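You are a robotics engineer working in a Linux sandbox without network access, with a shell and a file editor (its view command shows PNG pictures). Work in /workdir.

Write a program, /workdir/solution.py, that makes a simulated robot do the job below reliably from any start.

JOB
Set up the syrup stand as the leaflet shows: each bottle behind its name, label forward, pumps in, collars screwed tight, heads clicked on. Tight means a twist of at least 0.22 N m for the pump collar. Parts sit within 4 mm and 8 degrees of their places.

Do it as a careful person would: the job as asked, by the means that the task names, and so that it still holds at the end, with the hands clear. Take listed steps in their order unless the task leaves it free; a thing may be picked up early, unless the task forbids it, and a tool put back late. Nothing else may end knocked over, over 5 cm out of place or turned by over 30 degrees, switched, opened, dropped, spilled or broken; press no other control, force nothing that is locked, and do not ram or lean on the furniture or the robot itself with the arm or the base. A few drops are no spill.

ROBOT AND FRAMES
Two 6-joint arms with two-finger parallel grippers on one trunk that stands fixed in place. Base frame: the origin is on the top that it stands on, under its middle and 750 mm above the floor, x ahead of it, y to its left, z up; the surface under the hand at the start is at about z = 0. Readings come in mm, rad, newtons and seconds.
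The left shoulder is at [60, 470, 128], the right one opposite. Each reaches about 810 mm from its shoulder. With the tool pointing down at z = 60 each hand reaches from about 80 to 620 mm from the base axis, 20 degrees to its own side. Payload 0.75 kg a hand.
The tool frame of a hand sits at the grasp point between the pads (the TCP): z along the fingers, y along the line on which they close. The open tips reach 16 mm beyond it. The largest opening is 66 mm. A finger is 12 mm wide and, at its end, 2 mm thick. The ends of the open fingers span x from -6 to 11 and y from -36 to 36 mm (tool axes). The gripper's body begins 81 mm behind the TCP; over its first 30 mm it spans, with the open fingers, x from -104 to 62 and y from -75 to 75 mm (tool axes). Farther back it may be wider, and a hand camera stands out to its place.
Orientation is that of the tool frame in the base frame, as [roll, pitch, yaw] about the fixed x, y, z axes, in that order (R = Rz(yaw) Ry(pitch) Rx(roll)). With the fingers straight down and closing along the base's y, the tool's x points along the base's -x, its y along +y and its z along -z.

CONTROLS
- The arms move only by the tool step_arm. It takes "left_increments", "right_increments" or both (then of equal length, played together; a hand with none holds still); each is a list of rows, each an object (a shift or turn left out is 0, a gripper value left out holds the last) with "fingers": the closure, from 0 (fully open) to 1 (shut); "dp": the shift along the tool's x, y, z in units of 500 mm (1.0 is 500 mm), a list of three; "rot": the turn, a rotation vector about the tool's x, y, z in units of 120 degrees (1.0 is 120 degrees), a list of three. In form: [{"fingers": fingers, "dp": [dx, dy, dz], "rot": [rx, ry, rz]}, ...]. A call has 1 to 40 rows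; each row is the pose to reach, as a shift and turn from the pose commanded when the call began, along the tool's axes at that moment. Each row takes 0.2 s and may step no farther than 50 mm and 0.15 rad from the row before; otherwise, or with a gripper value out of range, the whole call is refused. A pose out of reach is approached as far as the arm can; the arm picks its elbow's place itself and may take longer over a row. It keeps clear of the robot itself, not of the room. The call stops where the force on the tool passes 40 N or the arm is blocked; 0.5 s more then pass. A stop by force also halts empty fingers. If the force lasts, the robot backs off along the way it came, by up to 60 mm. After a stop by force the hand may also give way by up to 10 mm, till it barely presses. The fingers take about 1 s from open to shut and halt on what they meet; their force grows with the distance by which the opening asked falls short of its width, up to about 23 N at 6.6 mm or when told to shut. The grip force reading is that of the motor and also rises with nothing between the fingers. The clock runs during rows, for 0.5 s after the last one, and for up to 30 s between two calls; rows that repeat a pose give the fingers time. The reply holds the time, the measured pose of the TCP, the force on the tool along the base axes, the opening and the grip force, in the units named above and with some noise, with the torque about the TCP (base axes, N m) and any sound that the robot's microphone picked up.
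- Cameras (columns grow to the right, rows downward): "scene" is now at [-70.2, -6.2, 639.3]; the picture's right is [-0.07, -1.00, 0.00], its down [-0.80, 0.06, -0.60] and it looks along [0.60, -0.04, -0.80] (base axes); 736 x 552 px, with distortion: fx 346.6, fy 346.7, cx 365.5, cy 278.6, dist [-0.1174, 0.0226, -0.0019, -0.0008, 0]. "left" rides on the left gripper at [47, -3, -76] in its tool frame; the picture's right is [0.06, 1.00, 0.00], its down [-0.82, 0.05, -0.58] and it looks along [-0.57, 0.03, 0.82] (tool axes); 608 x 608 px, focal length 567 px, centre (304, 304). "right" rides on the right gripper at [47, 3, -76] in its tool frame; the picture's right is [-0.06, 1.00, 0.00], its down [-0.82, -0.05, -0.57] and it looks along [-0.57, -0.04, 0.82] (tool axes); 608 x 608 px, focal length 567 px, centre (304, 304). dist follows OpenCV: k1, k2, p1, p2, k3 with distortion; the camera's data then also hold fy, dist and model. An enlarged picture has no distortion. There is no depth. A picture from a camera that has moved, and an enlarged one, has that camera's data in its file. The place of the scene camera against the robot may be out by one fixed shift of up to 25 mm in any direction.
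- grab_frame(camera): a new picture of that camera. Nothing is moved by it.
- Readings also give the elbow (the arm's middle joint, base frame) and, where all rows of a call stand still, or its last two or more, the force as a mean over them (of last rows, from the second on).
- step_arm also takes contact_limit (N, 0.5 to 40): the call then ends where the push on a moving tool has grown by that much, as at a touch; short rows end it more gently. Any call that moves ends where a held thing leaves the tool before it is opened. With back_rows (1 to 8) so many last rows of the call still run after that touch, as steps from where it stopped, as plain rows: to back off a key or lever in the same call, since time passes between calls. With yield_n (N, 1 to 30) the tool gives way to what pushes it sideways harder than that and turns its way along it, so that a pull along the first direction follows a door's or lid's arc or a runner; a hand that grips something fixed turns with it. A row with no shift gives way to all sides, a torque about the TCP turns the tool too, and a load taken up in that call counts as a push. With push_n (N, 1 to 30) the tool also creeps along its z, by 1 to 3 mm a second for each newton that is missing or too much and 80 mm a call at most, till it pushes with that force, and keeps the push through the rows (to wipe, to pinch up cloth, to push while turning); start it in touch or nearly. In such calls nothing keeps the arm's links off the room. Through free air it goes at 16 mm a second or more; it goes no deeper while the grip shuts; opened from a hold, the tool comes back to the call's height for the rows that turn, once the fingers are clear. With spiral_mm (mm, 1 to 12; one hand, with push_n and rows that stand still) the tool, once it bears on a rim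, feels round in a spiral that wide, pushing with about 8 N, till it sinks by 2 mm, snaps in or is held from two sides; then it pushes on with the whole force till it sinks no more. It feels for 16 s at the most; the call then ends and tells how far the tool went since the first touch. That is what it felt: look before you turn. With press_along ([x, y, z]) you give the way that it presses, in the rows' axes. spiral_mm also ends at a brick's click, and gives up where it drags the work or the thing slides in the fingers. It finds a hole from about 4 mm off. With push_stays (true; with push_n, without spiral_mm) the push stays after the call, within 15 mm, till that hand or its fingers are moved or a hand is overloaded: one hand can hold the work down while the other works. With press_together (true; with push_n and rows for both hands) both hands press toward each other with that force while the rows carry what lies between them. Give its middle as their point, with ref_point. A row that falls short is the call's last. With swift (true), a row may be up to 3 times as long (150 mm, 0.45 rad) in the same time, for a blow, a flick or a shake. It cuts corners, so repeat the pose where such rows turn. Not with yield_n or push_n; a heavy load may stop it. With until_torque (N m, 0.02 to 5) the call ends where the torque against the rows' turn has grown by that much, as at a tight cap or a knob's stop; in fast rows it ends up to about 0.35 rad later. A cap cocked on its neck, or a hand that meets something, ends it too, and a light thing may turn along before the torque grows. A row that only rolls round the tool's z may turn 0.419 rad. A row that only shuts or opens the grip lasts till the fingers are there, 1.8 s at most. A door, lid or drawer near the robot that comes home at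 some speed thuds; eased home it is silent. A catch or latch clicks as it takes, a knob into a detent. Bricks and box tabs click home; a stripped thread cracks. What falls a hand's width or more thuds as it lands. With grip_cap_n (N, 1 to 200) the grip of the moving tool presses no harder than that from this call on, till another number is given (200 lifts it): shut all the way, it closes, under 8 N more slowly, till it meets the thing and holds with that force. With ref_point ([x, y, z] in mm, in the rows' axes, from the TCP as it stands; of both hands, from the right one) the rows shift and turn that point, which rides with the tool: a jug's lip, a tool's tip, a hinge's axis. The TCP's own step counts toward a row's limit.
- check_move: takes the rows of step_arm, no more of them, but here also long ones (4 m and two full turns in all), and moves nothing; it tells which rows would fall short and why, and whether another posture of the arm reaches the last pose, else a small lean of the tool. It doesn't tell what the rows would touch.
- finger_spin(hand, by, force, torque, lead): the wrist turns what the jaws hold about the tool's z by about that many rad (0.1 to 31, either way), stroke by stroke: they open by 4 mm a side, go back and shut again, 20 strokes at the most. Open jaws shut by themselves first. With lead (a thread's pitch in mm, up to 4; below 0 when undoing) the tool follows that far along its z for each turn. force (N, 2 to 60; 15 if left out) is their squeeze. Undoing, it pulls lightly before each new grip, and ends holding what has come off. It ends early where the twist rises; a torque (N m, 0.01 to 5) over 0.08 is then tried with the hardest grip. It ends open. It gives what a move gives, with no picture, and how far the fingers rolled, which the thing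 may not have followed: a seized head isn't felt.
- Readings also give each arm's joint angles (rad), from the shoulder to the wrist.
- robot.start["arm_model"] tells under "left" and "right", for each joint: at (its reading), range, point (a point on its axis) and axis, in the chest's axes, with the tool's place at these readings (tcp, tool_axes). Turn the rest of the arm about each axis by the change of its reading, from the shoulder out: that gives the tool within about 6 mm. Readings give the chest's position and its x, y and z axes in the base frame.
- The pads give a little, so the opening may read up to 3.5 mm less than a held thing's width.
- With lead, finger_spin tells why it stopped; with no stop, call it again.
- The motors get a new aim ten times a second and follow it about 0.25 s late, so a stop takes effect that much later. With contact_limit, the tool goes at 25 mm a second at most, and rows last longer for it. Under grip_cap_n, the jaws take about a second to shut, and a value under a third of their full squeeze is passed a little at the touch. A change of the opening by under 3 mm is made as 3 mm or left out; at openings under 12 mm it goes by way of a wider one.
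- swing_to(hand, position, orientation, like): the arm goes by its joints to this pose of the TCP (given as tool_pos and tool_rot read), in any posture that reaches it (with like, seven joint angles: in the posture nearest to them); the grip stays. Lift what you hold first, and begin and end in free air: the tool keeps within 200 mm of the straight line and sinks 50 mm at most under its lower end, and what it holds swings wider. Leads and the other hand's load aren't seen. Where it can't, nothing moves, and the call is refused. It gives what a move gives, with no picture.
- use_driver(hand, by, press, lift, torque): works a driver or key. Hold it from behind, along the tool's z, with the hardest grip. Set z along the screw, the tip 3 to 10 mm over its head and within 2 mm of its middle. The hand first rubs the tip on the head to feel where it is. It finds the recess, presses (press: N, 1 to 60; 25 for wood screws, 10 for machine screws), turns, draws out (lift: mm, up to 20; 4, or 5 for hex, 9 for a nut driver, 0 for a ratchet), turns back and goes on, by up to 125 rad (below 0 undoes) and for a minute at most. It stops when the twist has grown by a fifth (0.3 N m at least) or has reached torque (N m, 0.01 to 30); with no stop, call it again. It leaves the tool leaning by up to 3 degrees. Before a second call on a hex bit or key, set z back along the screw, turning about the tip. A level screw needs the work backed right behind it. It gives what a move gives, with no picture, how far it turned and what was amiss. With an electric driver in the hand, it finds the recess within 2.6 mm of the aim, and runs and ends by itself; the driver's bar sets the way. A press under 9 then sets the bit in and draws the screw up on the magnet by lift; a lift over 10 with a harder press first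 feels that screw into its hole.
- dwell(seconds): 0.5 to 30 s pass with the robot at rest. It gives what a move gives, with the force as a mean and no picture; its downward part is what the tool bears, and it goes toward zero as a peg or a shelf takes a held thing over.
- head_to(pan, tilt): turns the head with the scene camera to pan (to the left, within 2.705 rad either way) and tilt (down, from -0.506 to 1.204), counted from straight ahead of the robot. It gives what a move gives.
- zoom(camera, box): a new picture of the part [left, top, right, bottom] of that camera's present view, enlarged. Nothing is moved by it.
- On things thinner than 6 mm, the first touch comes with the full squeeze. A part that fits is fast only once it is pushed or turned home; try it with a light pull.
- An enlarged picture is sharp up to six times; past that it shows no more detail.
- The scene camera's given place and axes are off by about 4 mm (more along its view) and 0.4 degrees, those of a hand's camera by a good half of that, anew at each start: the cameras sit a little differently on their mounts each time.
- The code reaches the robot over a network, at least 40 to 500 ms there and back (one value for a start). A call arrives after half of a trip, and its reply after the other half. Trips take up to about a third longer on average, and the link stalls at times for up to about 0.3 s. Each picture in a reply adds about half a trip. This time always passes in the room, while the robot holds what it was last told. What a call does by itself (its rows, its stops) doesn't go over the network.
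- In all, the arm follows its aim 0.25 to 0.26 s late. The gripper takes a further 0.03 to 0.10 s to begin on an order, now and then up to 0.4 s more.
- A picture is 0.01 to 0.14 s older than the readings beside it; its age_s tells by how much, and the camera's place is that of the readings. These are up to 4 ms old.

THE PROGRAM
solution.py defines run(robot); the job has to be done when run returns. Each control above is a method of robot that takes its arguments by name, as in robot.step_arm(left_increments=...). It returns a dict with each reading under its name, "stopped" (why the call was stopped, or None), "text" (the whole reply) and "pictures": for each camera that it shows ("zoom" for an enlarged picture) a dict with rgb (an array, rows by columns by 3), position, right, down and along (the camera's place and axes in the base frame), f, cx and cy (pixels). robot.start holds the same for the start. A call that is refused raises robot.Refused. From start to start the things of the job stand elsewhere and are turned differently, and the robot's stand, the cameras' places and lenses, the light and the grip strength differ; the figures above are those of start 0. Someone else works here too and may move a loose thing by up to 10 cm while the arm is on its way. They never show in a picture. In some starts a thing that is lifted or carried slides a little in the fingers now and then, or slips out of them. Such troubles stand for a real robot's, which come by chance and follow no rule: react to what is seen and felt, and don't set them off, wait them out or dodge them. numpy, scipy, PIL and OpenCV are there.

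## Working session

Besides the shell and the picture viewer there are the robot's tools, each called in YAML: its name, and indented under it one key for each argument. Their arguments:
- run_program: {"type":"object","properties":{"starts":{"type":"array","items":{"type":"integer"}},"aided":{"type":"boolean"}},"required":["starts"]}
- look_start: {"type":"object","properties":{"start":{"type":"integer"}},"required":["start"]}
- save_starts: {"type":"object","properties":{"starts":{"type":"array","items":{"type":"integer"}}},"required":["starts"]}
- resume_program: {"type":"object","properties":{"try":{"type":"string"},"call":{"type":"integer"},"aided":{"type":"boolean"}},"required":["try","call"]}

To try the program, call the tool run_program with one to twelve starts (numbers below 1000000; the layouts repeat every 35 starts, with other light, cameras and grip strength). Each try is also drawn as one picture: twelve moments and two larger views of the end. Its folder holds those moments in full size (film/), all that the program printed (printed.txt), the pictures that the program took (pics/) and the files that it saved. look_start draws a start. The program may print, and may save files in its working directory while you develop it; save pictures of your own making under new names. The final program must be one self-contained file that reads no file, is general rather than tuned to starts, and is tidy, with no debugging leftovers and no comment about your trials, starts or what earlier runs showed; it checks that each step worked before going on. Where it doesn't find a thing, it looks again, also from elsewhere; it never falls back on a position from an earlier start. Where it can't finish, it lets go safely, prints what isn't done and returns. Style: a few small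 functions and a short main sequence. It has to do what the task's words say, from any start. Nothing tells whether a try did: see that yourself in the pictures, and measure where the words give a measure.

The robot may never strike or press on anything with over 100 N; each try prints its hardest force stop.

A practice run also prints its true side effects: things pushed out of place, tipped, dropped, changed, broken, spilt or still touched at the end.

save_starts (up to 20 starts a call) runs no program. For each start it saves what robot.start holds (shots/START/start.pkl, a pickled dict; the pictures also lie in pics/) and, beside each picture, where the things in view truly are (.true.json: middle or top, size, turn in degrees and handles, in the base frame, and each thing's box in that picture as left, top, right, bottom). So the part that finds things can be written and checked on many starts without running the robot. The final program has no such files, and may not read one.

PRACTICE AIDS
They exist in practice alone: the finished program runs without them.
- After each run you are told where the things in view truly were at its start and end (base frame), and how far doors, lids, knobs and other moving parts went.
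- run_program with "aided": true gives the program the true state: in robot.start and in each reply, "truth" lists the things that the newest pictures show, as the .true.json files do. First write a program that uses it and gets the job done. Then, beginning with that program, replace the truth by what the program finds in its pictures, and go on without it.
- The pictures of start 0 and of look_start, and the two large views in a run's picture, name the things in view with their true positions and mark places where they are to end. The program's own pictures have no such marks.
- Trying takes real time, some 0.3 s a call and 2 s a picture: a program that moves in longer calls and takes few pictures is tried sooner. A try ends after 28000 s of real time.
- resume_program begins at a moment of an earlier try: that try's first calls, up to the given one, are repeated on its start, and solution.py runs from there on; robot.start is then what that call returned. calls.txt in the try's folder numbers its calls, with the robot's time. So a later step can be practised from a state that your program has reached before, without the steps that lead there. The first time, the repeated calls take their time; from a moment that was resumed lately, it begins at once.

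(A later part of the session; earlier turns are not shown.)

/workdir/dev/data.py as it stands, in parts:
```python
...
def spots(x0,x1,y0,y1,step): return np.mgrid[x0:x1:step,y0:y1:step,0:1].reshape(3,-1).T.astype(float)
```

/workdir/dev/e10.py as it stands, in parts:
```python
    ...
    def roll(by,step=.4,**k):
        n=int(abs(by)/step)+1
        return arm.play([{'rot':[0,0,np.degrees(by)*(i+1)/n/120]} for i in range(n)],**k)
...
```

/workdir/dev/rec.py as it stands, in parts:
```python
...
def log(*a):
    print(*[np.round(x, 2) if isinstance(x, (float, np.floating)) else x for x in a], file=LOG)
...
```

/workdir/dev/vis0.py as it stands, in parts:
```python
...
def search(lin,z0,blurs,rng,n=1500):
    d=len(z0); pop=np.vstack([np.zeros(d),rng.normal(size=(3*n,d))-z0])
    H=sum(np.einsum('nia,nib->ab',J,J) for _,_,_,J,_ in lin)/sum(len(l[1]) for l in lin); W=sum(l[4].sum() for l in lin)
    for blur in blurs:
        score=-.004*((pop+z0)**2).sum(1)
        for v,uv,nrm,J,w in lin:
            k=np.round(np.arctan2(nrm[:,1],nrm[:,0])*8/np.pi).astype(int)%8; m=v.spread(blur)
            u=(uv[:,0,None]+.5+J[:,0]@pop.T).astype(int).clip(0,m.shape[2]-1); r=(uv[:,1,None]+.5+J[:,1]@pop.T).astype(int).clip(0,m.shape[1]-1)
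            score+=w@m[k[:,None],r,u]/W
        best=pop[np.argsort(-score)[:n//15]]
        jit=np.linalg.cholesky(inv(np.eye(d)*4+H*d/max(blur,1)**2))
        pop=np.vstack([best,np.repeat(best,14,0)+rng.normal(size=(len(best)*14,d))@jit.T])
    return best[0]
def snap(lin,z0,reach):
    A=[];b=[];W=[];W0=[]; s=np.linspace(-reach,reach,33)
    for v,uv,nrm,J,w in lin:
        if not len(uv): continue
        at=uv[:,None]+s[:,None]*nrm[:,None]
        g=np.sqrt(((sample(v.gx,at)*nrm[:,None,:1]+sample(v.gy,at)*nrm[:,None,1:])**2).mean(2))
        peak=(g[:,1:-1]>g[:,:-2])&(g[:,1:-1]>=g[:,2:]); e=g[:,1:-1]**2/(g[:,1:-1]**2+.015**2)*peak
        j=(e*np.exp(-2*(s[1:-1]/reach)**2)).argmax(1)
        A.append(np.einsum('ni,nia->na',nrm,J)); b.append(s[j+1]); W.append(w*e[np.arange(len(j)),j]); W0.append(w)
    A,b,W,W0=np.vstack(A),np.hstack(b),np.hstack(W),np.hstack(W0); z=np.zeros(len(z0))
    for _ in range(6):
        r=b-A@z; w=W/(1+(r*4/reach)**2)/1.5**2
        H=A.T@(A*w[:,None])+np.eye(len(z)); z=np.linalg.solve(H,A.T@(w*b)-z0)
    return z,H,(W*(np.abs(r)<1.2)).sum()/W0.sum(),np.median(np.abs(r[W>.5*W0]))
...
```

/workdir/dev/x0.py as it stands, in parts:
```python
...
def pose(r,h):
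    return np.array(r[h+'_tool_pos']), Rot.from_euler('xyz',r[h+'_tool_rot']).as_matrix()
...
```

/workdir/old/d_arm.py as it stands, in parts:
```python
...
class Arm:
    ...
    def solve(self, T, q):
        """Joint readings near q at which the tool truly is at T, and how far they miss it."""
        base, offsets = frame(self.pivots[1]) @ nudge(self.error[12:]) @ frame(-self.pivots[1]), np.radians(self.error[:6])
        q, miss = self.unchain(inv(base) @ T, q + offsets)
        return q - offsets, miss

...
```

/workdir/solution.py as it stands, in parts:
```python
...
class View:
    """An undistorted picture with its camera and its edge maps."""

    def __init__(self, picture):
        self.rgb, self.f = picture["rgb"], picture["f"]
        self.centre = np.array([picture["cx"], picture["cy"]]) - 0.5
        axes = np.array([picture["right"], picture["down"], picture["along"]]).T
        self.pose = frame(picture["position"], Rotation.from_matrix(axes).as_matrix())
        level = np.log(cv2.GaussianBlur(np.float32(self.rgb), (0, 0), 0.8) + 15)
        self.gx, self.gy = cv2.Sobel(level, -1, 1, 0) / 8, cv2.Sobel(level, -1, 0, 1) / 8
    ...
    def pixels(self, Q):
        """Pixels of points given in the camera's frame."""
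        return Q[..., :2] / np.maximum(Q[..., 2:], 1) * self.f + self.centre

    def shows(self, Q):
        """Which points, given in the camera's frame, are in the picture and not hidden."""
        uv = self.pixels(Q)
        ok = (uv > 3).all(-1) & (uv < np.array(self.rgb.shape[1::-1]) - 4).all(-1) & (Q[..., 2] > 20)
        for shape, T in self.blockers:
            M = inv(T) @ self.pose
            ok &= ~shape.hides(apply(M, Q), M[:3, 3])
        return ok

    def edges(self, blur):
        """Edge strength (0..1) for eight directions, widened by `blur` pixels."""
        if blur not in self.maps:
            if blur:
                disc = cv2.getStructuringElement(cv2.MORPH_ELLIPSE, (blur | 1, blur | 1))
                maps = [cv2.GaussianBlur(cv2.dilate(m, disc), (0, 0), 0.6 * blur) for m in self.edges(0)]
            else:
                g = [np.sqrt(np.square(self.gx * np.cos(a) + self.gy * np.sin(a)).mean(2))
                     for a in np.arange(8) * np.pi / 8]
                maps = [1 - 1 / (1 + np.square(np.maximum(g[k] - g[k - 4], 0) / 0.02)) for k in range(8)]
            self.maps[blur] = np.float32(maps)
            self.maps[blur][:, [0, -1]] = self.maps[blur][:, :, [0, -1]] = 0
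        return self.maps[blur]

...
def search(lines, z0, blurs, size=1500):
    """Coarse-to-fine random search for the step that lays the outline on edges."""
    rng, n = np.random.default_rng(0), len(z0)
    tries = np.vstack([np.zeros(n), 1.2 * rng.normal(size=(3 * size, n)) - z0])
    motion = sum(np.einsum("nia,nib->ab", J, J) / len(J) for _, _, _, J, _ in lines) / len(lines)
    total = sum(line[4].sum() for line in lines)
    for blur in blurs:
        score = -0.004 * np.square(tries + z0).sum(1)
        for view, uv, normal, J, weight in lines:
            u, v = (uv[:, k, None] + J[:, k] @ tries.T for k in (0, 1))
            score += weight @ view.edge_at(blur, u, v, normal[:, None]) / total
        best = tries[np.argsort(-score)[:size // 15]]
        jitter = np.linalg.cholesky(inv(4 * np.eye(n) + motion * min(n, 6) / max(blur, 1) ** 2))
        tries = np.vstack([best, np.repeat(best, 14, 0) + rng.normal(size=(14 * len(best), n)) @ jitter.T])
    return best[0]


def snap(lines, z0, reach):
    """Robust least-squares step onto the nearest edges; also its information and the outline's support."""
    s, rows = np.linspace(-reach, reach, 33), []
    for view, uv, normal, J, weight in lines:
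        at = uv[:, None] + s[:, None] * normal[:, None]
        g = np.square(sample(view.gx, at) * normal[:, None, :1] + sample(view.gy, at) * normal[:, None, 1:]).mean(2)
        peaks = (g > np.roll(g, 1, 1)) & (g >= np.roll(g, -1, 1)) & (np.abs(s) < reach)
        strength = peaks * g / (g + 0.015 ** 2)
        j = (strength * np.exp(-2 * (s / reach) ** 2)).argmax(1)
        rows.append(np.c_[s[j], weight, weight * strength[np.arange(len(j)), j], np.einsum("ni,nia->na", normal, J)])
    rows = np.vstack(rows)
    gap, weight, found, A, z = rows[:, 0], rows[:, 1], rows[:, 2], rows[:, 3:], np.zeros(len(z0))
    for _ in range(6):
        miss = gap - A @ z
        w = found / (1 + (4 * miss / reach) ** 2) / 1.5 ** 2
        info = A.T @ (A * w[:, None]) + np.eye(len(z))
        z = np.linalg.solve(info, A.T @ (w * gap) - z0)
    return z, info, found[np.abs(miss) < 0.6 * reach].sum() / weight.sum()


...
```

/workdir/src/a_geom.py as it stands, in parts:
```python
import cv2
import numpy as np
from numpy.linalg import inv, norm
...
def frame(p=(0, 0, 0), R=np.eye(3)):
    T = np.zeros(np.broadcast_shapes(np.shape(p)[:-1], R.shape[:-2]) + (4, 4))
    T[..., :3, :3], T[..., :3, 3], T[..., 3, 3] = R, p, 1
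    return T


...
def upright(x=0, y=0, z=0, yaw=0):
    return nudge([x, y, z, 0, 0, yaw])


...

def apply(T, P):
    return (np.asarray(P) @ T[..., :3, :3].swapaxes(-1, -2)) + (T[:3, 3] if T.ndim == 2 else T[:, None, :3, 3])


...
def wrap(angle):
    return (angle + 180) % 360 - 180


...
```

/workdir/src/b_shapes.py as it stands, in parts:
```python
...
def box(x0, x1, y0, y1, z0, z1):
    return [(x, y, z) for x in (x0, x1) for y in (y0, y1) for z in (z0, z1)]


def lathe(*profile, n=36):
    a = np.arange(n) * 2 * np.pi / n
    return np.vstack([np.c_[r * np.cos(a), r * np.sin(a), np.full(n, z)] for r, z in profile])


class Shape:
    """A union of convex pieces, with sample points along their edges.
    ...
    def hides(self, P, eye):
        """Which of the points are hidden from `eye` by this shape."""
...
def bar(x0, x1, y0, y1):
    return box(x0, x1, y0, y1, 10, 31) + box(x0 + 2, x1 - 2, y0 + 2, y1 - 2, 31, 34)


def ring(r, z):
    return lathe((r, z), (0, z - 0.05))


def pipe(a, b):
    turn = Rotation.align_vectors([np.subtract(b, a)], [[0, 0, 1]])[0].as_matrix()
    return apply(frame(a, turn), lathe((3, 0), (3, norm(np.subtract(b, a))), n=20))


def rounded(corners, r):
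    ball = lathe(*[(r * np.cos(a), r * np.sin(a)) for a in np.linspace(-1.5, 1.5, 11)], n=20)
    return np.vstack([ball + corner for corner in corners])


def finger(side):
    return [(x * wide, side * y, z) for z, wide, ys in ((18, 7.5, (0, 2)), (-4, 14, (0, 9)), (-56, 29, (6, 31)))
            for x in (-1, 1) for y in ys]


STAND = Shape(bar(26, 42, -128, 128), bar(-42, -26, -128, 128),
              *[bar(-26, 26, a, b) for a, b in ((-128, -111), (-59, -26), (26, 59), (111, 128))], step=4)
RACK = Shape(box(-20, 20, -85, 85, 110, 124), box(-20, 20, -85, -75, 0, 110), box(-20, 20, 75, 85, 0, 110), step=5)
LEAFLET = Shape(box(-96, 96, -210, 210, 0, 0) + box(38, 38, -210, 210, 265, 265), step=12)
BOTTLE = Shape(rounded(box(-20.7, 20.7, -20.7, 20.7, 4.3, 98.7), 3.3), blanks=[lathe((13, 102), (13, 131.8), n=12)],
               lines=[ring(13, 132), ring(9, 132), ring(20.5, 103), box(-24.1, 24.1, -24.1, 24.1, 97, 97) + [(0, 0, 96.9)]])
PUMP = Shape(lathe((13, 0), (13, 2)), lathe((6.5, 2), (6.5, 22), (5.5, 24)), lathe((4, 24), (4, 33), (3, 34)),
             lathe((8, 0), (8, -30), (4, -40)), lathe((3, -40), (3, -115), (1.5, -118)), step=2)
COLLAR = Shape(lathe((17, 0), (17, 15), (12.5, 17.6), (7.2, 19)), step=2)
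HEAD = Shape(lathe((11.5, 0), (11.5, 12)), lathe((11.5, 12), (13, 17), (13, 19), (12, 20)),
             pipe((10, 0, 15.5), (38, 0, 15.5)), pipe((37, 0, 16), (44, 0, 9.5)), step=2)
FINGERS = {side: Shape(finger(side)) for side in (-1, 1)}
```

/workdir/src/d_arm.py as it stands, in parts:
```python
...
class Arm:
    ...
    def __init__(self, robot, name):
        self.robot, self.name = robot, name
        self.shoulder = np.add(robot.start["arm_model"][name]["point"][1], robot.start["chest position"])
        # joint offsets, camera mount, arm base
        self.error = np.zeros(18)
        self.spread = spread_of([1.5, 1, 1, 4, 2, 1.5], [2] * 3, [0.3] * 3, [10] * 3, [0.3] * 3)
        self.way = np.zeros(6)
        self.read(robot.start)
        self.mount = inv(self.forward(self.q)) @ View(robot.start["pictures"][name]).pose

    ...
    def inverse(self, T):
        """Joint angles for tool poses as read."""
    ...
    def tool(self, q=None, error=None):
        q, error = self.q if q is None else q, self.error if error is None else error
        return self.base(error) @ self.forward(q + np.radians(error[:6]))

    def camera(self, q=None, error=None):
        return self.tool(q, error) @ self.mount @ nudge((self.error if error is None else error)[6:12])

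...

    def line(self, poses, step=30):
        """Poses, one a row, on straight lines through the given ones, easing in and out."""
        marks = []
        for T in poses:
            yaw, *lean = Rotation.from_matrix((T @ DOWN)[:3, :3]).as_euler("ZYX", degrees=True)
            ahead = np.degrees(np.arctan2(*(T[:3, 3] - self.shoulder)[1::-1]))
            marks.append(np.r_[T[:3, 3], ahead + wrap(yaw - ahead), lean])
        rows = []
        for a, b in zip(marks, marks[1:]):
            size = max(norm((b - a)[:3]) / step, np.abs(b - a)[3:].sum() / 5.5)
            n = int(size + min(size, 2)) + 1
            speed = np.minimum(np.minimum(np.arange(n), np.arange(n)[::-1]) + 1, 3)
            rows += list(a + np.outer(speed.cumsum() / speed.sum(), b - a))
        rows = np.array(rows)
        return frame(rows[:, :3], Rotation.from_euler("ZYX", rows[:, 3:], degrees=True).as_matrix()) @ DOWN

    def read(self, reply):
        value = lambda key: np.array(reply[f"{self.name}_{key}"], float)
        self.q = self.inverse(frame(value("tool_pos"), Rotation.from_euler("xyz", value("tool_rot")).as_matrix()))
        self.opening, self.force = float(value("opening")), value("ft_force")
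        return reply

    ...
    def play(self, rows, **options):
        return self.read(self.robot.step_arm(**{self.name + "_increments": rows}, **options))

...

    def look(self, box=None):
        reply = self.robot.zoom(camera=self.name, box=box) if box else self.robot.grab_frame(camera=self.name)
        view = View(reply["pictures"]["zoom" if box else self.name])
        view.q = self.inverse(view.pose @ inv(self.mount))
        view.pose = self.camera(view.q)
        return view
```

```bash
cd /workdir; cp -r src old/src1; cat > src/c_fit.py <<'E'


# ---------------------------------------------------------------- fitting shapes to pictures

def sample(image, uv):
    return cv2.remap(image, np.float32(uv), None, cv2.INTER_LINEAR)


class View:
    """An undistorted picture with its camera and its edge maps."""

    def __init__(self, picture):
        self.rgb, self.f = picture["rgb"], picture["f"]
        self.centre = np.array([picture["cx"], picture["cy"]]) - 0.5
        axes = np.array([picture["right"], picture["down"], picture["along"]]).T
        self.pose = frame(picture["position"], Rotation.from_matrix(axes).as_matrix())
        level = np.log(cv2.GaussianBlur(np.float32(self.rgb), (0, 0), 0.8) + 15)
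        self.gx, self.gy = cv2.Sobel(level, -1, 1, 0) / 8, cv2.Sobel(level, -1, 0, 1) / 8
        self.fingers, self.blockers, self.maps = [], [], {}

    def pixels(self, Q):
        """Pixels of points given in the camera's frame."""
        return Q[..., :2] / np.maximum(Q[..., 2:], 1) * self.f + self.centre

    def shows(self, Q):
        """Which points, given in the camera's frame, are in the picture and not hidden."""
        uv = self.pixels(Q)
        ok = (uv > 3).all(-1) & (uv < np.array(self.rgb.shape[1::-1]) - 4).all(-1) & (Q[..., 2] > 20)
        for shape, T in self.fingers + self.blockers:
            M = inv(T) @ self.pose
            ok[ok] = ~shape.hides(apply(M, Q[ok]), M[:3, 3])
        return ok

    def colours(self, T, P):
        """Colours (0..1) at the points P of a thing that stands at T."""
        return sample(self.rgb, self.pixels(apply(inv(self.pose) @ T, P))[None])[0] / np.float32(255)

    def tint(self, T, P):
        """Hue and saturation at those points."""
        return cv2.cvtColor(np.median(self.colours(T, P), 0)[None, None], cv2.COLOR_RGB2HSV)[0, 0, :2]

    def edges(self, blur):
        """Edge strength (0..1) for eight directions, widened by `blur` pixels."""
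        if blur not in self.maps:
            if blur:
                disc = cv2.getStructuringElement(cv2.MORPH_ELLIPSE, (blur | 1, blur | 1))
                maps = [cv2.GaussianBlur(cv2.dilate(m, disc), (0, 0), 0.6 * blur) for m in self.edges(0)]
            else:
                g = [np.sqrt(np.square(self.gx * np.cos(a) + self.gy * np.sin(a)).mean(2))
                     for a in np.arange(8) * np.pi / 8]
                maps = [1 - 1 / (1 + np.square(np.maximum(g[k] - g[k - 4], 0) / 0.02)) for k in range(8)]
            self.maps[blur] = np.float32(maps)
            self.maps[blur][:, [0, -1]] = self.maps[blur][:, :, [0, -1]] = 0
        return self.maps[blur]

    def edge_at(self, blur, u, v, normal):
        maps = self.edges(blur)
        way = np.round(np.arctan2(normal[..., 1], normal[..., 0]) * 8 / np.pi).astype(int) % 8
        return maps[way, (v + 0.5).astype(int).clip(0, maps.shape[1] - 1),
                    (u + 0.5).astype(int).clip(0, maps.shape[2] - 1)]

    def trace(self, shape, M, i):
        """Pixels and normals of some edge points of a shape that stands at M in the camera's frame."""
        uv = self.pixels(apply(M, shape.points[i]))
        t = self.pixels(apply(M, shape.points[i] + shape.along[i])) - uv
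        return uv, t[:, ::-1] * [1, -1] / (norm(t, axis=1, keepdims=True) + 1e-9)


def linearise(shape, view, to_camera, x, root):
    """The outline's pixels, their normals, their change with the whitened unknowns, and their weights."""
    M = to_camera(x)
    i = shape.outline(inv(M)[:3, 3])
    i = i[view.shows(apply(M, shape.points[i]))]
    uv, normal = view.trace(shape, M, i)
    moved = [view.pixels(apply(to_camera(x + 1e-3 * column), shape.points[i])) for column in root.T]
    return uv, normal, (np.stack(moved, -1) - uv[..., None]) * 1e3, shape.weight[i]


def search(view, uv, normal, J, weight, z0, blurs, size=1500):
    """Coarse-to-fine random search for the step that lays the outline on edges."""
    rng, n = np.random.default_rng(0), len(z0)
    tries = np.vstack([np.zeros(n), 1.2 * rng.normal(size=(3 * size, n)) - z0])
    motion = np.einsum("nia,nib->ab", J, J) / len(J)
    for blur in blurs:
        u, v = (uv[:, k, None] + J[:, k] @ tries.T for k in (0, 1))
        score = weight @ view.edge_at(blur, u, v, normal[:, None]) / weight.sum() - 0.004 * np.square(tries + z0).sum(1)
        best = tries[np.argsort(-score)[:size // 15]]
        jitter = np.linalg.cholesky(inv(4 * np.eye(n) + motion * min(n, 6) / max(blur, 1) ** 2))
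        tries = np.vstack([best, np.repeat(best, 14, 0) + rng.normal(size=(14 * len(best), n)) @ jitter.T])
    return best[0]


def snap(view, uv, normal, J, weight, z0, reach):
    """Robust least-squares step onto the nearest edges; also its information and the outline's support."""
    s = np.linspace(-reach, reach, 33)
    at = uv[:, None] + s[:, None] * normal[:, None]
    g = np.square(sample(view.gx, at) * normal[:, None, :1] + sample(view.gy, at) * normal[:, None, 1:]).mean(2)
    strength = ((g > np.roll(g, 1, 1)) & (g >= np.roll(g, -1, 1)) & (np.abs(s) < reach)) * g / (g + 0.015 ** 2)
    j = (strength * np.exp(-2 * (s / reach) ** 2)).argmax(1)
    found, A, z = weight * strength[np.arange(len(j)), j], np.einsum("ni,nia->na", normal, J), np.zeros(len(z0))
    for _ in range(6):
        miss = s[j] - A @ z
        w = found / (1 + (4 * miss / reach) ** 2) / 1.5 ** 2
        info = A.T @ (A * w[:, None]) + np.eye(len(z))
        z = np.linalg.solve(info, A.T @ (w * s[j]) - z0)
    return z, info, found[np.abs(miss) < 0.6 * reach].sum() / weight.sum()


def fit(shape, view, to_camera, x0, spread, rough=((9, 9, 5, 5), (3, 3, 0, 0))):
    """Unknowns near x0 for which `to_camera(x)` lays the shape on the view; their spread; the support (0..1)."""
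    root, z = np.linalg.cholesky(spread), np.zeros(len(x0))
    for stage in (*rough, 4, 3, 2.5, 2):
        outline = linearise(shape, view, to_camera, x0 + root @ z, root)
        if outline[3].sum() < 10:
            return x0, spread, 0.0
        if stage in rough:
            z += search(view, *outline, z, stage)
        else:
            step, info, support = snap(view, *outline, z, stage)
            z += step
    return x0 + root @ z, root @ inv(info) @ root.T, support


def scan(shape, view, spots, yaws, step):
    """Rows (score, x, y, z, yaw) that tell how well the shape, stood on each spot, lies on the view's edges."""
    rows, to_camera, tiles = [np.zeros((0, 5))], inv(view.pose), spots // (25 * step)
    for tile in np.unique(tiles, axis=0):
        here = spots[(tiles == tile).all(1)]
        middle = here.mean(0)
        shifts = np.float32((here - middle) @ view.pose[:3, :3])
        blur, scores = int(np.clip(step * view.f / apply(to_camera, middle)[2], 3, 15)) | 1, []
        for yaw in yaws:
            M = to_camera @ upright(*middle, yaw)
            i = shape.outline(inv(M)[:3, 3])
            u, v = view.pixels(np.float32(apply(M, shape.points[i])) + shifts[:, None]).T
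            scores.append(np.average(view.edge_at(blur, u, v, view.trace(shape, M, i)[1][:, None]), 0, shape.weight[i]))
        rows.append(np.c_[np.max(scores, 0), here, np.take(yaws, np.argmax(scores, 0))])
    return np.vstack(rows)
E
python3 - <<'E'
s=open('/workdir/src/a_geom.py').read()
s=s.replace("import cv2\n","from dataclasses import dataclass, field\nfrom itertools import product\n\nimport cv2\n")
s=s.replace('''def apply(T, P):''','''def at_least(T, z):
    """The poses, raised to height z where they are lower."""
    return frame(np.maximum(T[..., :3, 3], [-np.inf, -np.inf, z]), T[..., :3, :3])


def apart(A, B):
    """Distance between two poses, seen from above."""
    return norm((A - B)[..., :2, 3], axis=-1)


def grid(*ranges):
    return np.array(list(product(*[np.arange(*r) for r in ranges])), float)


def apply(T, P):''')
open('/workdir/src/a_geom.py','w').write(s)

s=open('/workdir/src/b_shapes.py').read()
s=s[:s.index('def finger(side)')]+'''def finger(side):
    return [(x * wide, side * y, z) for z, wide, ys in ((18, 7.5, (0, 2)), (-4, 14, (0, 9)), (-56, 29, (6, 31)))
            for x in (-1, 1) for y in ys]


def hand_balls(opening):
    """The hand as balls (x, y, z, radius) in the tool's frame."""
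    fingers = [(x * wide, side * (opening / 2 + out), z, r) for x, side in product((-1, 1), repeat=2) for z, wide, out, r
               in ((13, 4, 2, 3), (2, 6, 4.5, 4.5), (-14, 9, 8.5, 7), (-34, 12, 13.5, 9.5), (-58, 14, 19, 13))]
    rail = [(x, y, -88, 20) for x in (-12, 12) for y in (-58, -20, 20, 58)]
    body = [(48, 0, -84, 18), (-85, 0, -110, 34), (-50, 0, -120, 25), (0, 0, -135, 40), (0, 0, -185, 40)]
    return np.array(fingers + rail + body)


# ---------------------------------------------------------------- the things of the job

@dataclass(eq=False)
class Kind:
    name: str
    shape: Shape
    yaws: range = range(1)  # the turns about the upright that look different
    step: float = 3         # how finely pictures are searched for it
    grip: float = 0         # the height at which it is gripped
    width: float = 0        # the opening that is read there
    seat: float = 0         # its height over the pocket's floor when it has been put on
    stages: tuple = ()      # heights over that at which it is lined up; at the first one by eye


@dataclass(eq=False)
class Thing:
    kind: Kind
    pose: np.ndarray
    quality: float = 1      # how well it matched the picture it was found in
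    hue: float = 0
    faces: dict = field(default_factory=dict)  # of a bottle: how much each face seen looked like the label


@dataclass(eq=False)
class Slot:
    y: float
    hue: float
    parts: list = field(default_factory=list)
    done: int = 0


STAND = Kind("stand", Shape(bar(26, 42, -128, 128), bar(-42, -26, -128, 128), *[
    bar(-26, 26, a, b) for a, b in ((-128, -111), (-59, -26), (26, 59), (111, 128))], step=4), range(-21, 22, 3), 6)
RACK = Kind("rack", Shape(box(-20, 20, -85, 85, 110, 124), box(-20, 20, -85, -75, 0, 110),
                          box(-20, 20, 75, 85, 0, 110), step=5), range(-20, 21, 5), 6)
LEAFLET = Kind("leaflet", Shape(box(-96, 96, -210, 210, 0, 0) + box(38, 38, -210, 210, 265, 265), step=12),
               range(-20, 21, 4), 10)
BOTTLE = Kind("bottle", Shape(rounded(box(-20.7, 20.7, -20.7, 20.7, 4.3, 98.7), 3.3),
                              blanks=[lathe((13, 102), (13, 131.8), n=12)],
                              lines=[ring(13, 132), ring(9, 132), ring(20.5, 103),
                                     box(-24.1, 24.1, -24.1, 24.1, 97, 97) + [(0, 0, 96.9)]]),
              range(0, 90, 10), 4, grip=121, width=26, seat=0, stages=(45, 28))
PUMP = Kind("pump", Shape(lathe((13, 0), (13, 2)), lathe((6.5, 2), (6.5, 22), (5.5, 24)),
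                          lathe((4, 24), (4, 33), (3, 34)), lathe((8, 0), (8, -30), (4, -40)),
                          lathe((3, -40), (3, -115), (1.5, -118)), step=2),
            grip=14.5, width=12, seat=132, stages=(132, 124, 45))
COLLAR = Kind("collar", Shape(lathe((17, 0), (17, 15), (12.5, 17.6), (7.2, 19)), step=2),
              grip=12, width=33, seat=128, stages=(72, 42, 22))
HEAD = Kind("head", Shape(lathe((11.5, 0), (11.5, 12)), lathe((11.5, 12), (13, 17), (13, 19), (12, 20)),
                          pipe((10, 0, 15.5), (38, 0, 15.5)), pipe((37, 0, 16), (44, 0, 9.5)), step=2),
            range(0, 360, 10), grip=12.5, width=23, seat=156, stages=(45, 14))
ARM_BASE = Kind("arm base", Shape(apply(upright(yaw=22.5), lathe((110, 0), (110, 10), n=8)),
                                  lathe((68, 0), (68, 130), n=12), step=20))
MAST = Kind("mast", Shape(lathe((55, 0), (55, 15), n=12),
                          box(-25, 25, -25, 25, 0, 0) + box(-100, -45, -25, 25, 400, 400), step=20))
LABEL = Shape(lines=[box(25, 25, -19, 19, 38, 80) + [(24.9, 0, 60)]], step=2)
FINGERS = {side: Shape(finger(side)) for side in (-1, 1)}

TABLE = ((20, 500), (-500, 370))  # where things are looked for
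TIGHT_SEAT = 121.5                # a screwed-down collar's height over the pocket's floor
'''
open('/workdir/src/b_shapes.py','w').write(s)

s=open('/workdir/src/d_arm.py').read()
s=s.replace("[10] * 3, [0.3] * 3)","[12, 12, 3], [0.3] * 3)")
s=s.replace("        self.way = np.zeros(6)\n","        self.way, self.load, self.held = np.zeros(6), None, None\n")
s=s.replace('''        self.opening, self.force = float(value("opening")), value("ft_force")
''','''        self.opening, self.twist = float(value("opening")), -value("moment") @ self.tool()[:3, 2]
''')
s=s[:s.index('    def look(self')]+'''    def roll(self, by, **options):
        """Turn the hand about its own axis (rad)."""
        n = int(abs(by) / 0.4) + 1
        return self.play([{"rot": [0, 0, np.degrees(by) * (k + 1) / n / 120]} for k in range(n)], **options)

    def look(self):
        view = View(self.robot.grab_frame(camera=self.name)["pictures"][self.name])
        view.q = self.inverse(view.pose @ inv(self.mount))
        view.pose, tool = self.camera(view.q), self.tool(view.q)
        view.fingers = [(shape, tool @ upright(y=side * self.opening / 2)) for side, shape in FINGERS.items()]
        if self.load:
            self.load.pose = tool @ self.held
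        return view
'''
s=s.replace('''    def line(self, poses''','''    def bearing(self, T):
        """The direction from the shoulder to a pose."""
        return np.degrees(np.arctan2(*(T[:3, 3] - self.shoulder)[1::-1]))

    def line(self, poses''')
s=s.replace('''            ahead = np.degrees(np.arctan2(*(T[:3, 3] - self.shoulder)[1::-1]))
            marks.append(np.r_[T[:3, 3], ahead + wrap(yaw - ahead), lean])''','''            marks.append(np.r_[T[:3, 3], self.bearing(T) + wrap(yaw - self.bearing(T)), lean])''')
open('/workdir/src/d_arm.py','w').write(s)
E
grep -n "moment\|twist" runs/017_start37/log.txt | head -3; head -8 runs/017_start37/log.txt | cut -c1-150;  head -5 runs/016_start37/log.txt | cut -c1-150
```

```text
18:      [24 finger_spin t=336] fingers rolled: 0.471 | strokes: 2 | stopped: the twist at the wrist rose to the torque asked for
shut n 3 tool [ 264.53 -165.23  151.45] open 32.9 31.6 F [3.2 4.4 0.2] [-0.15, -0.02, 0.02]
turn 1.5 149.44 [-0.3, 0.1, 0.08] [3.5 6.1 0.9] 32.9 []
turn 3.0 147.95 [-0.28, 0.13, 0.1] [2.8 4.1 1.3] 32.9 []
turn 4.5 146.63 [-0.25, 0.05, 0.11] [2.1 4.  0.6] 32.9 []
turn 6.0 145.72 [-0.38, 0.18, 0.16] [4.4 4.4 2. ] 32.8 []
turn 7.5 144.23 [-0.3, 0.11, 0.22] [3.  3.4 0.3] 32.7 []
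turn 9.0 143.02 [-0.39, 0.17, 0.28] [5.  6.7 3. ] 32.7 []
turn 10.5 141.82 [0.2, -0.06, 0.3] [2.3 2.2 0.4] 32.6 []
['stopped', 'text', 'clock', 'left_tool_pos', 'left_tool_rot', 'left_ft_force', 'left_moment', 'left_opening', 'left_gripper_force', 'left_joint angle
down n 2 tool [ 263.99 -164.73  198.22] open 22.6 32.4 F [ 3.1  4.3 -0.2] [-0.22, 0.16, -0.02]
down n 3 tool [ 264.29 -164.34  198.25] open 22.6 32.2 F [4.  5.6 3. ] [-0.16, 0.19, -0.05]
down n 4 tool [ 264.5  -164.43  196.05] open 22.6 31.6 F [4.9 6.7 2.5] [-0.18, 0.18, 0.0]
down n 5 tool [ 264.5  -164.53  194.77] open 22.6 32.2 F [4.2 7.7 2.3] [-0.17, 0.17, 0.01]
```

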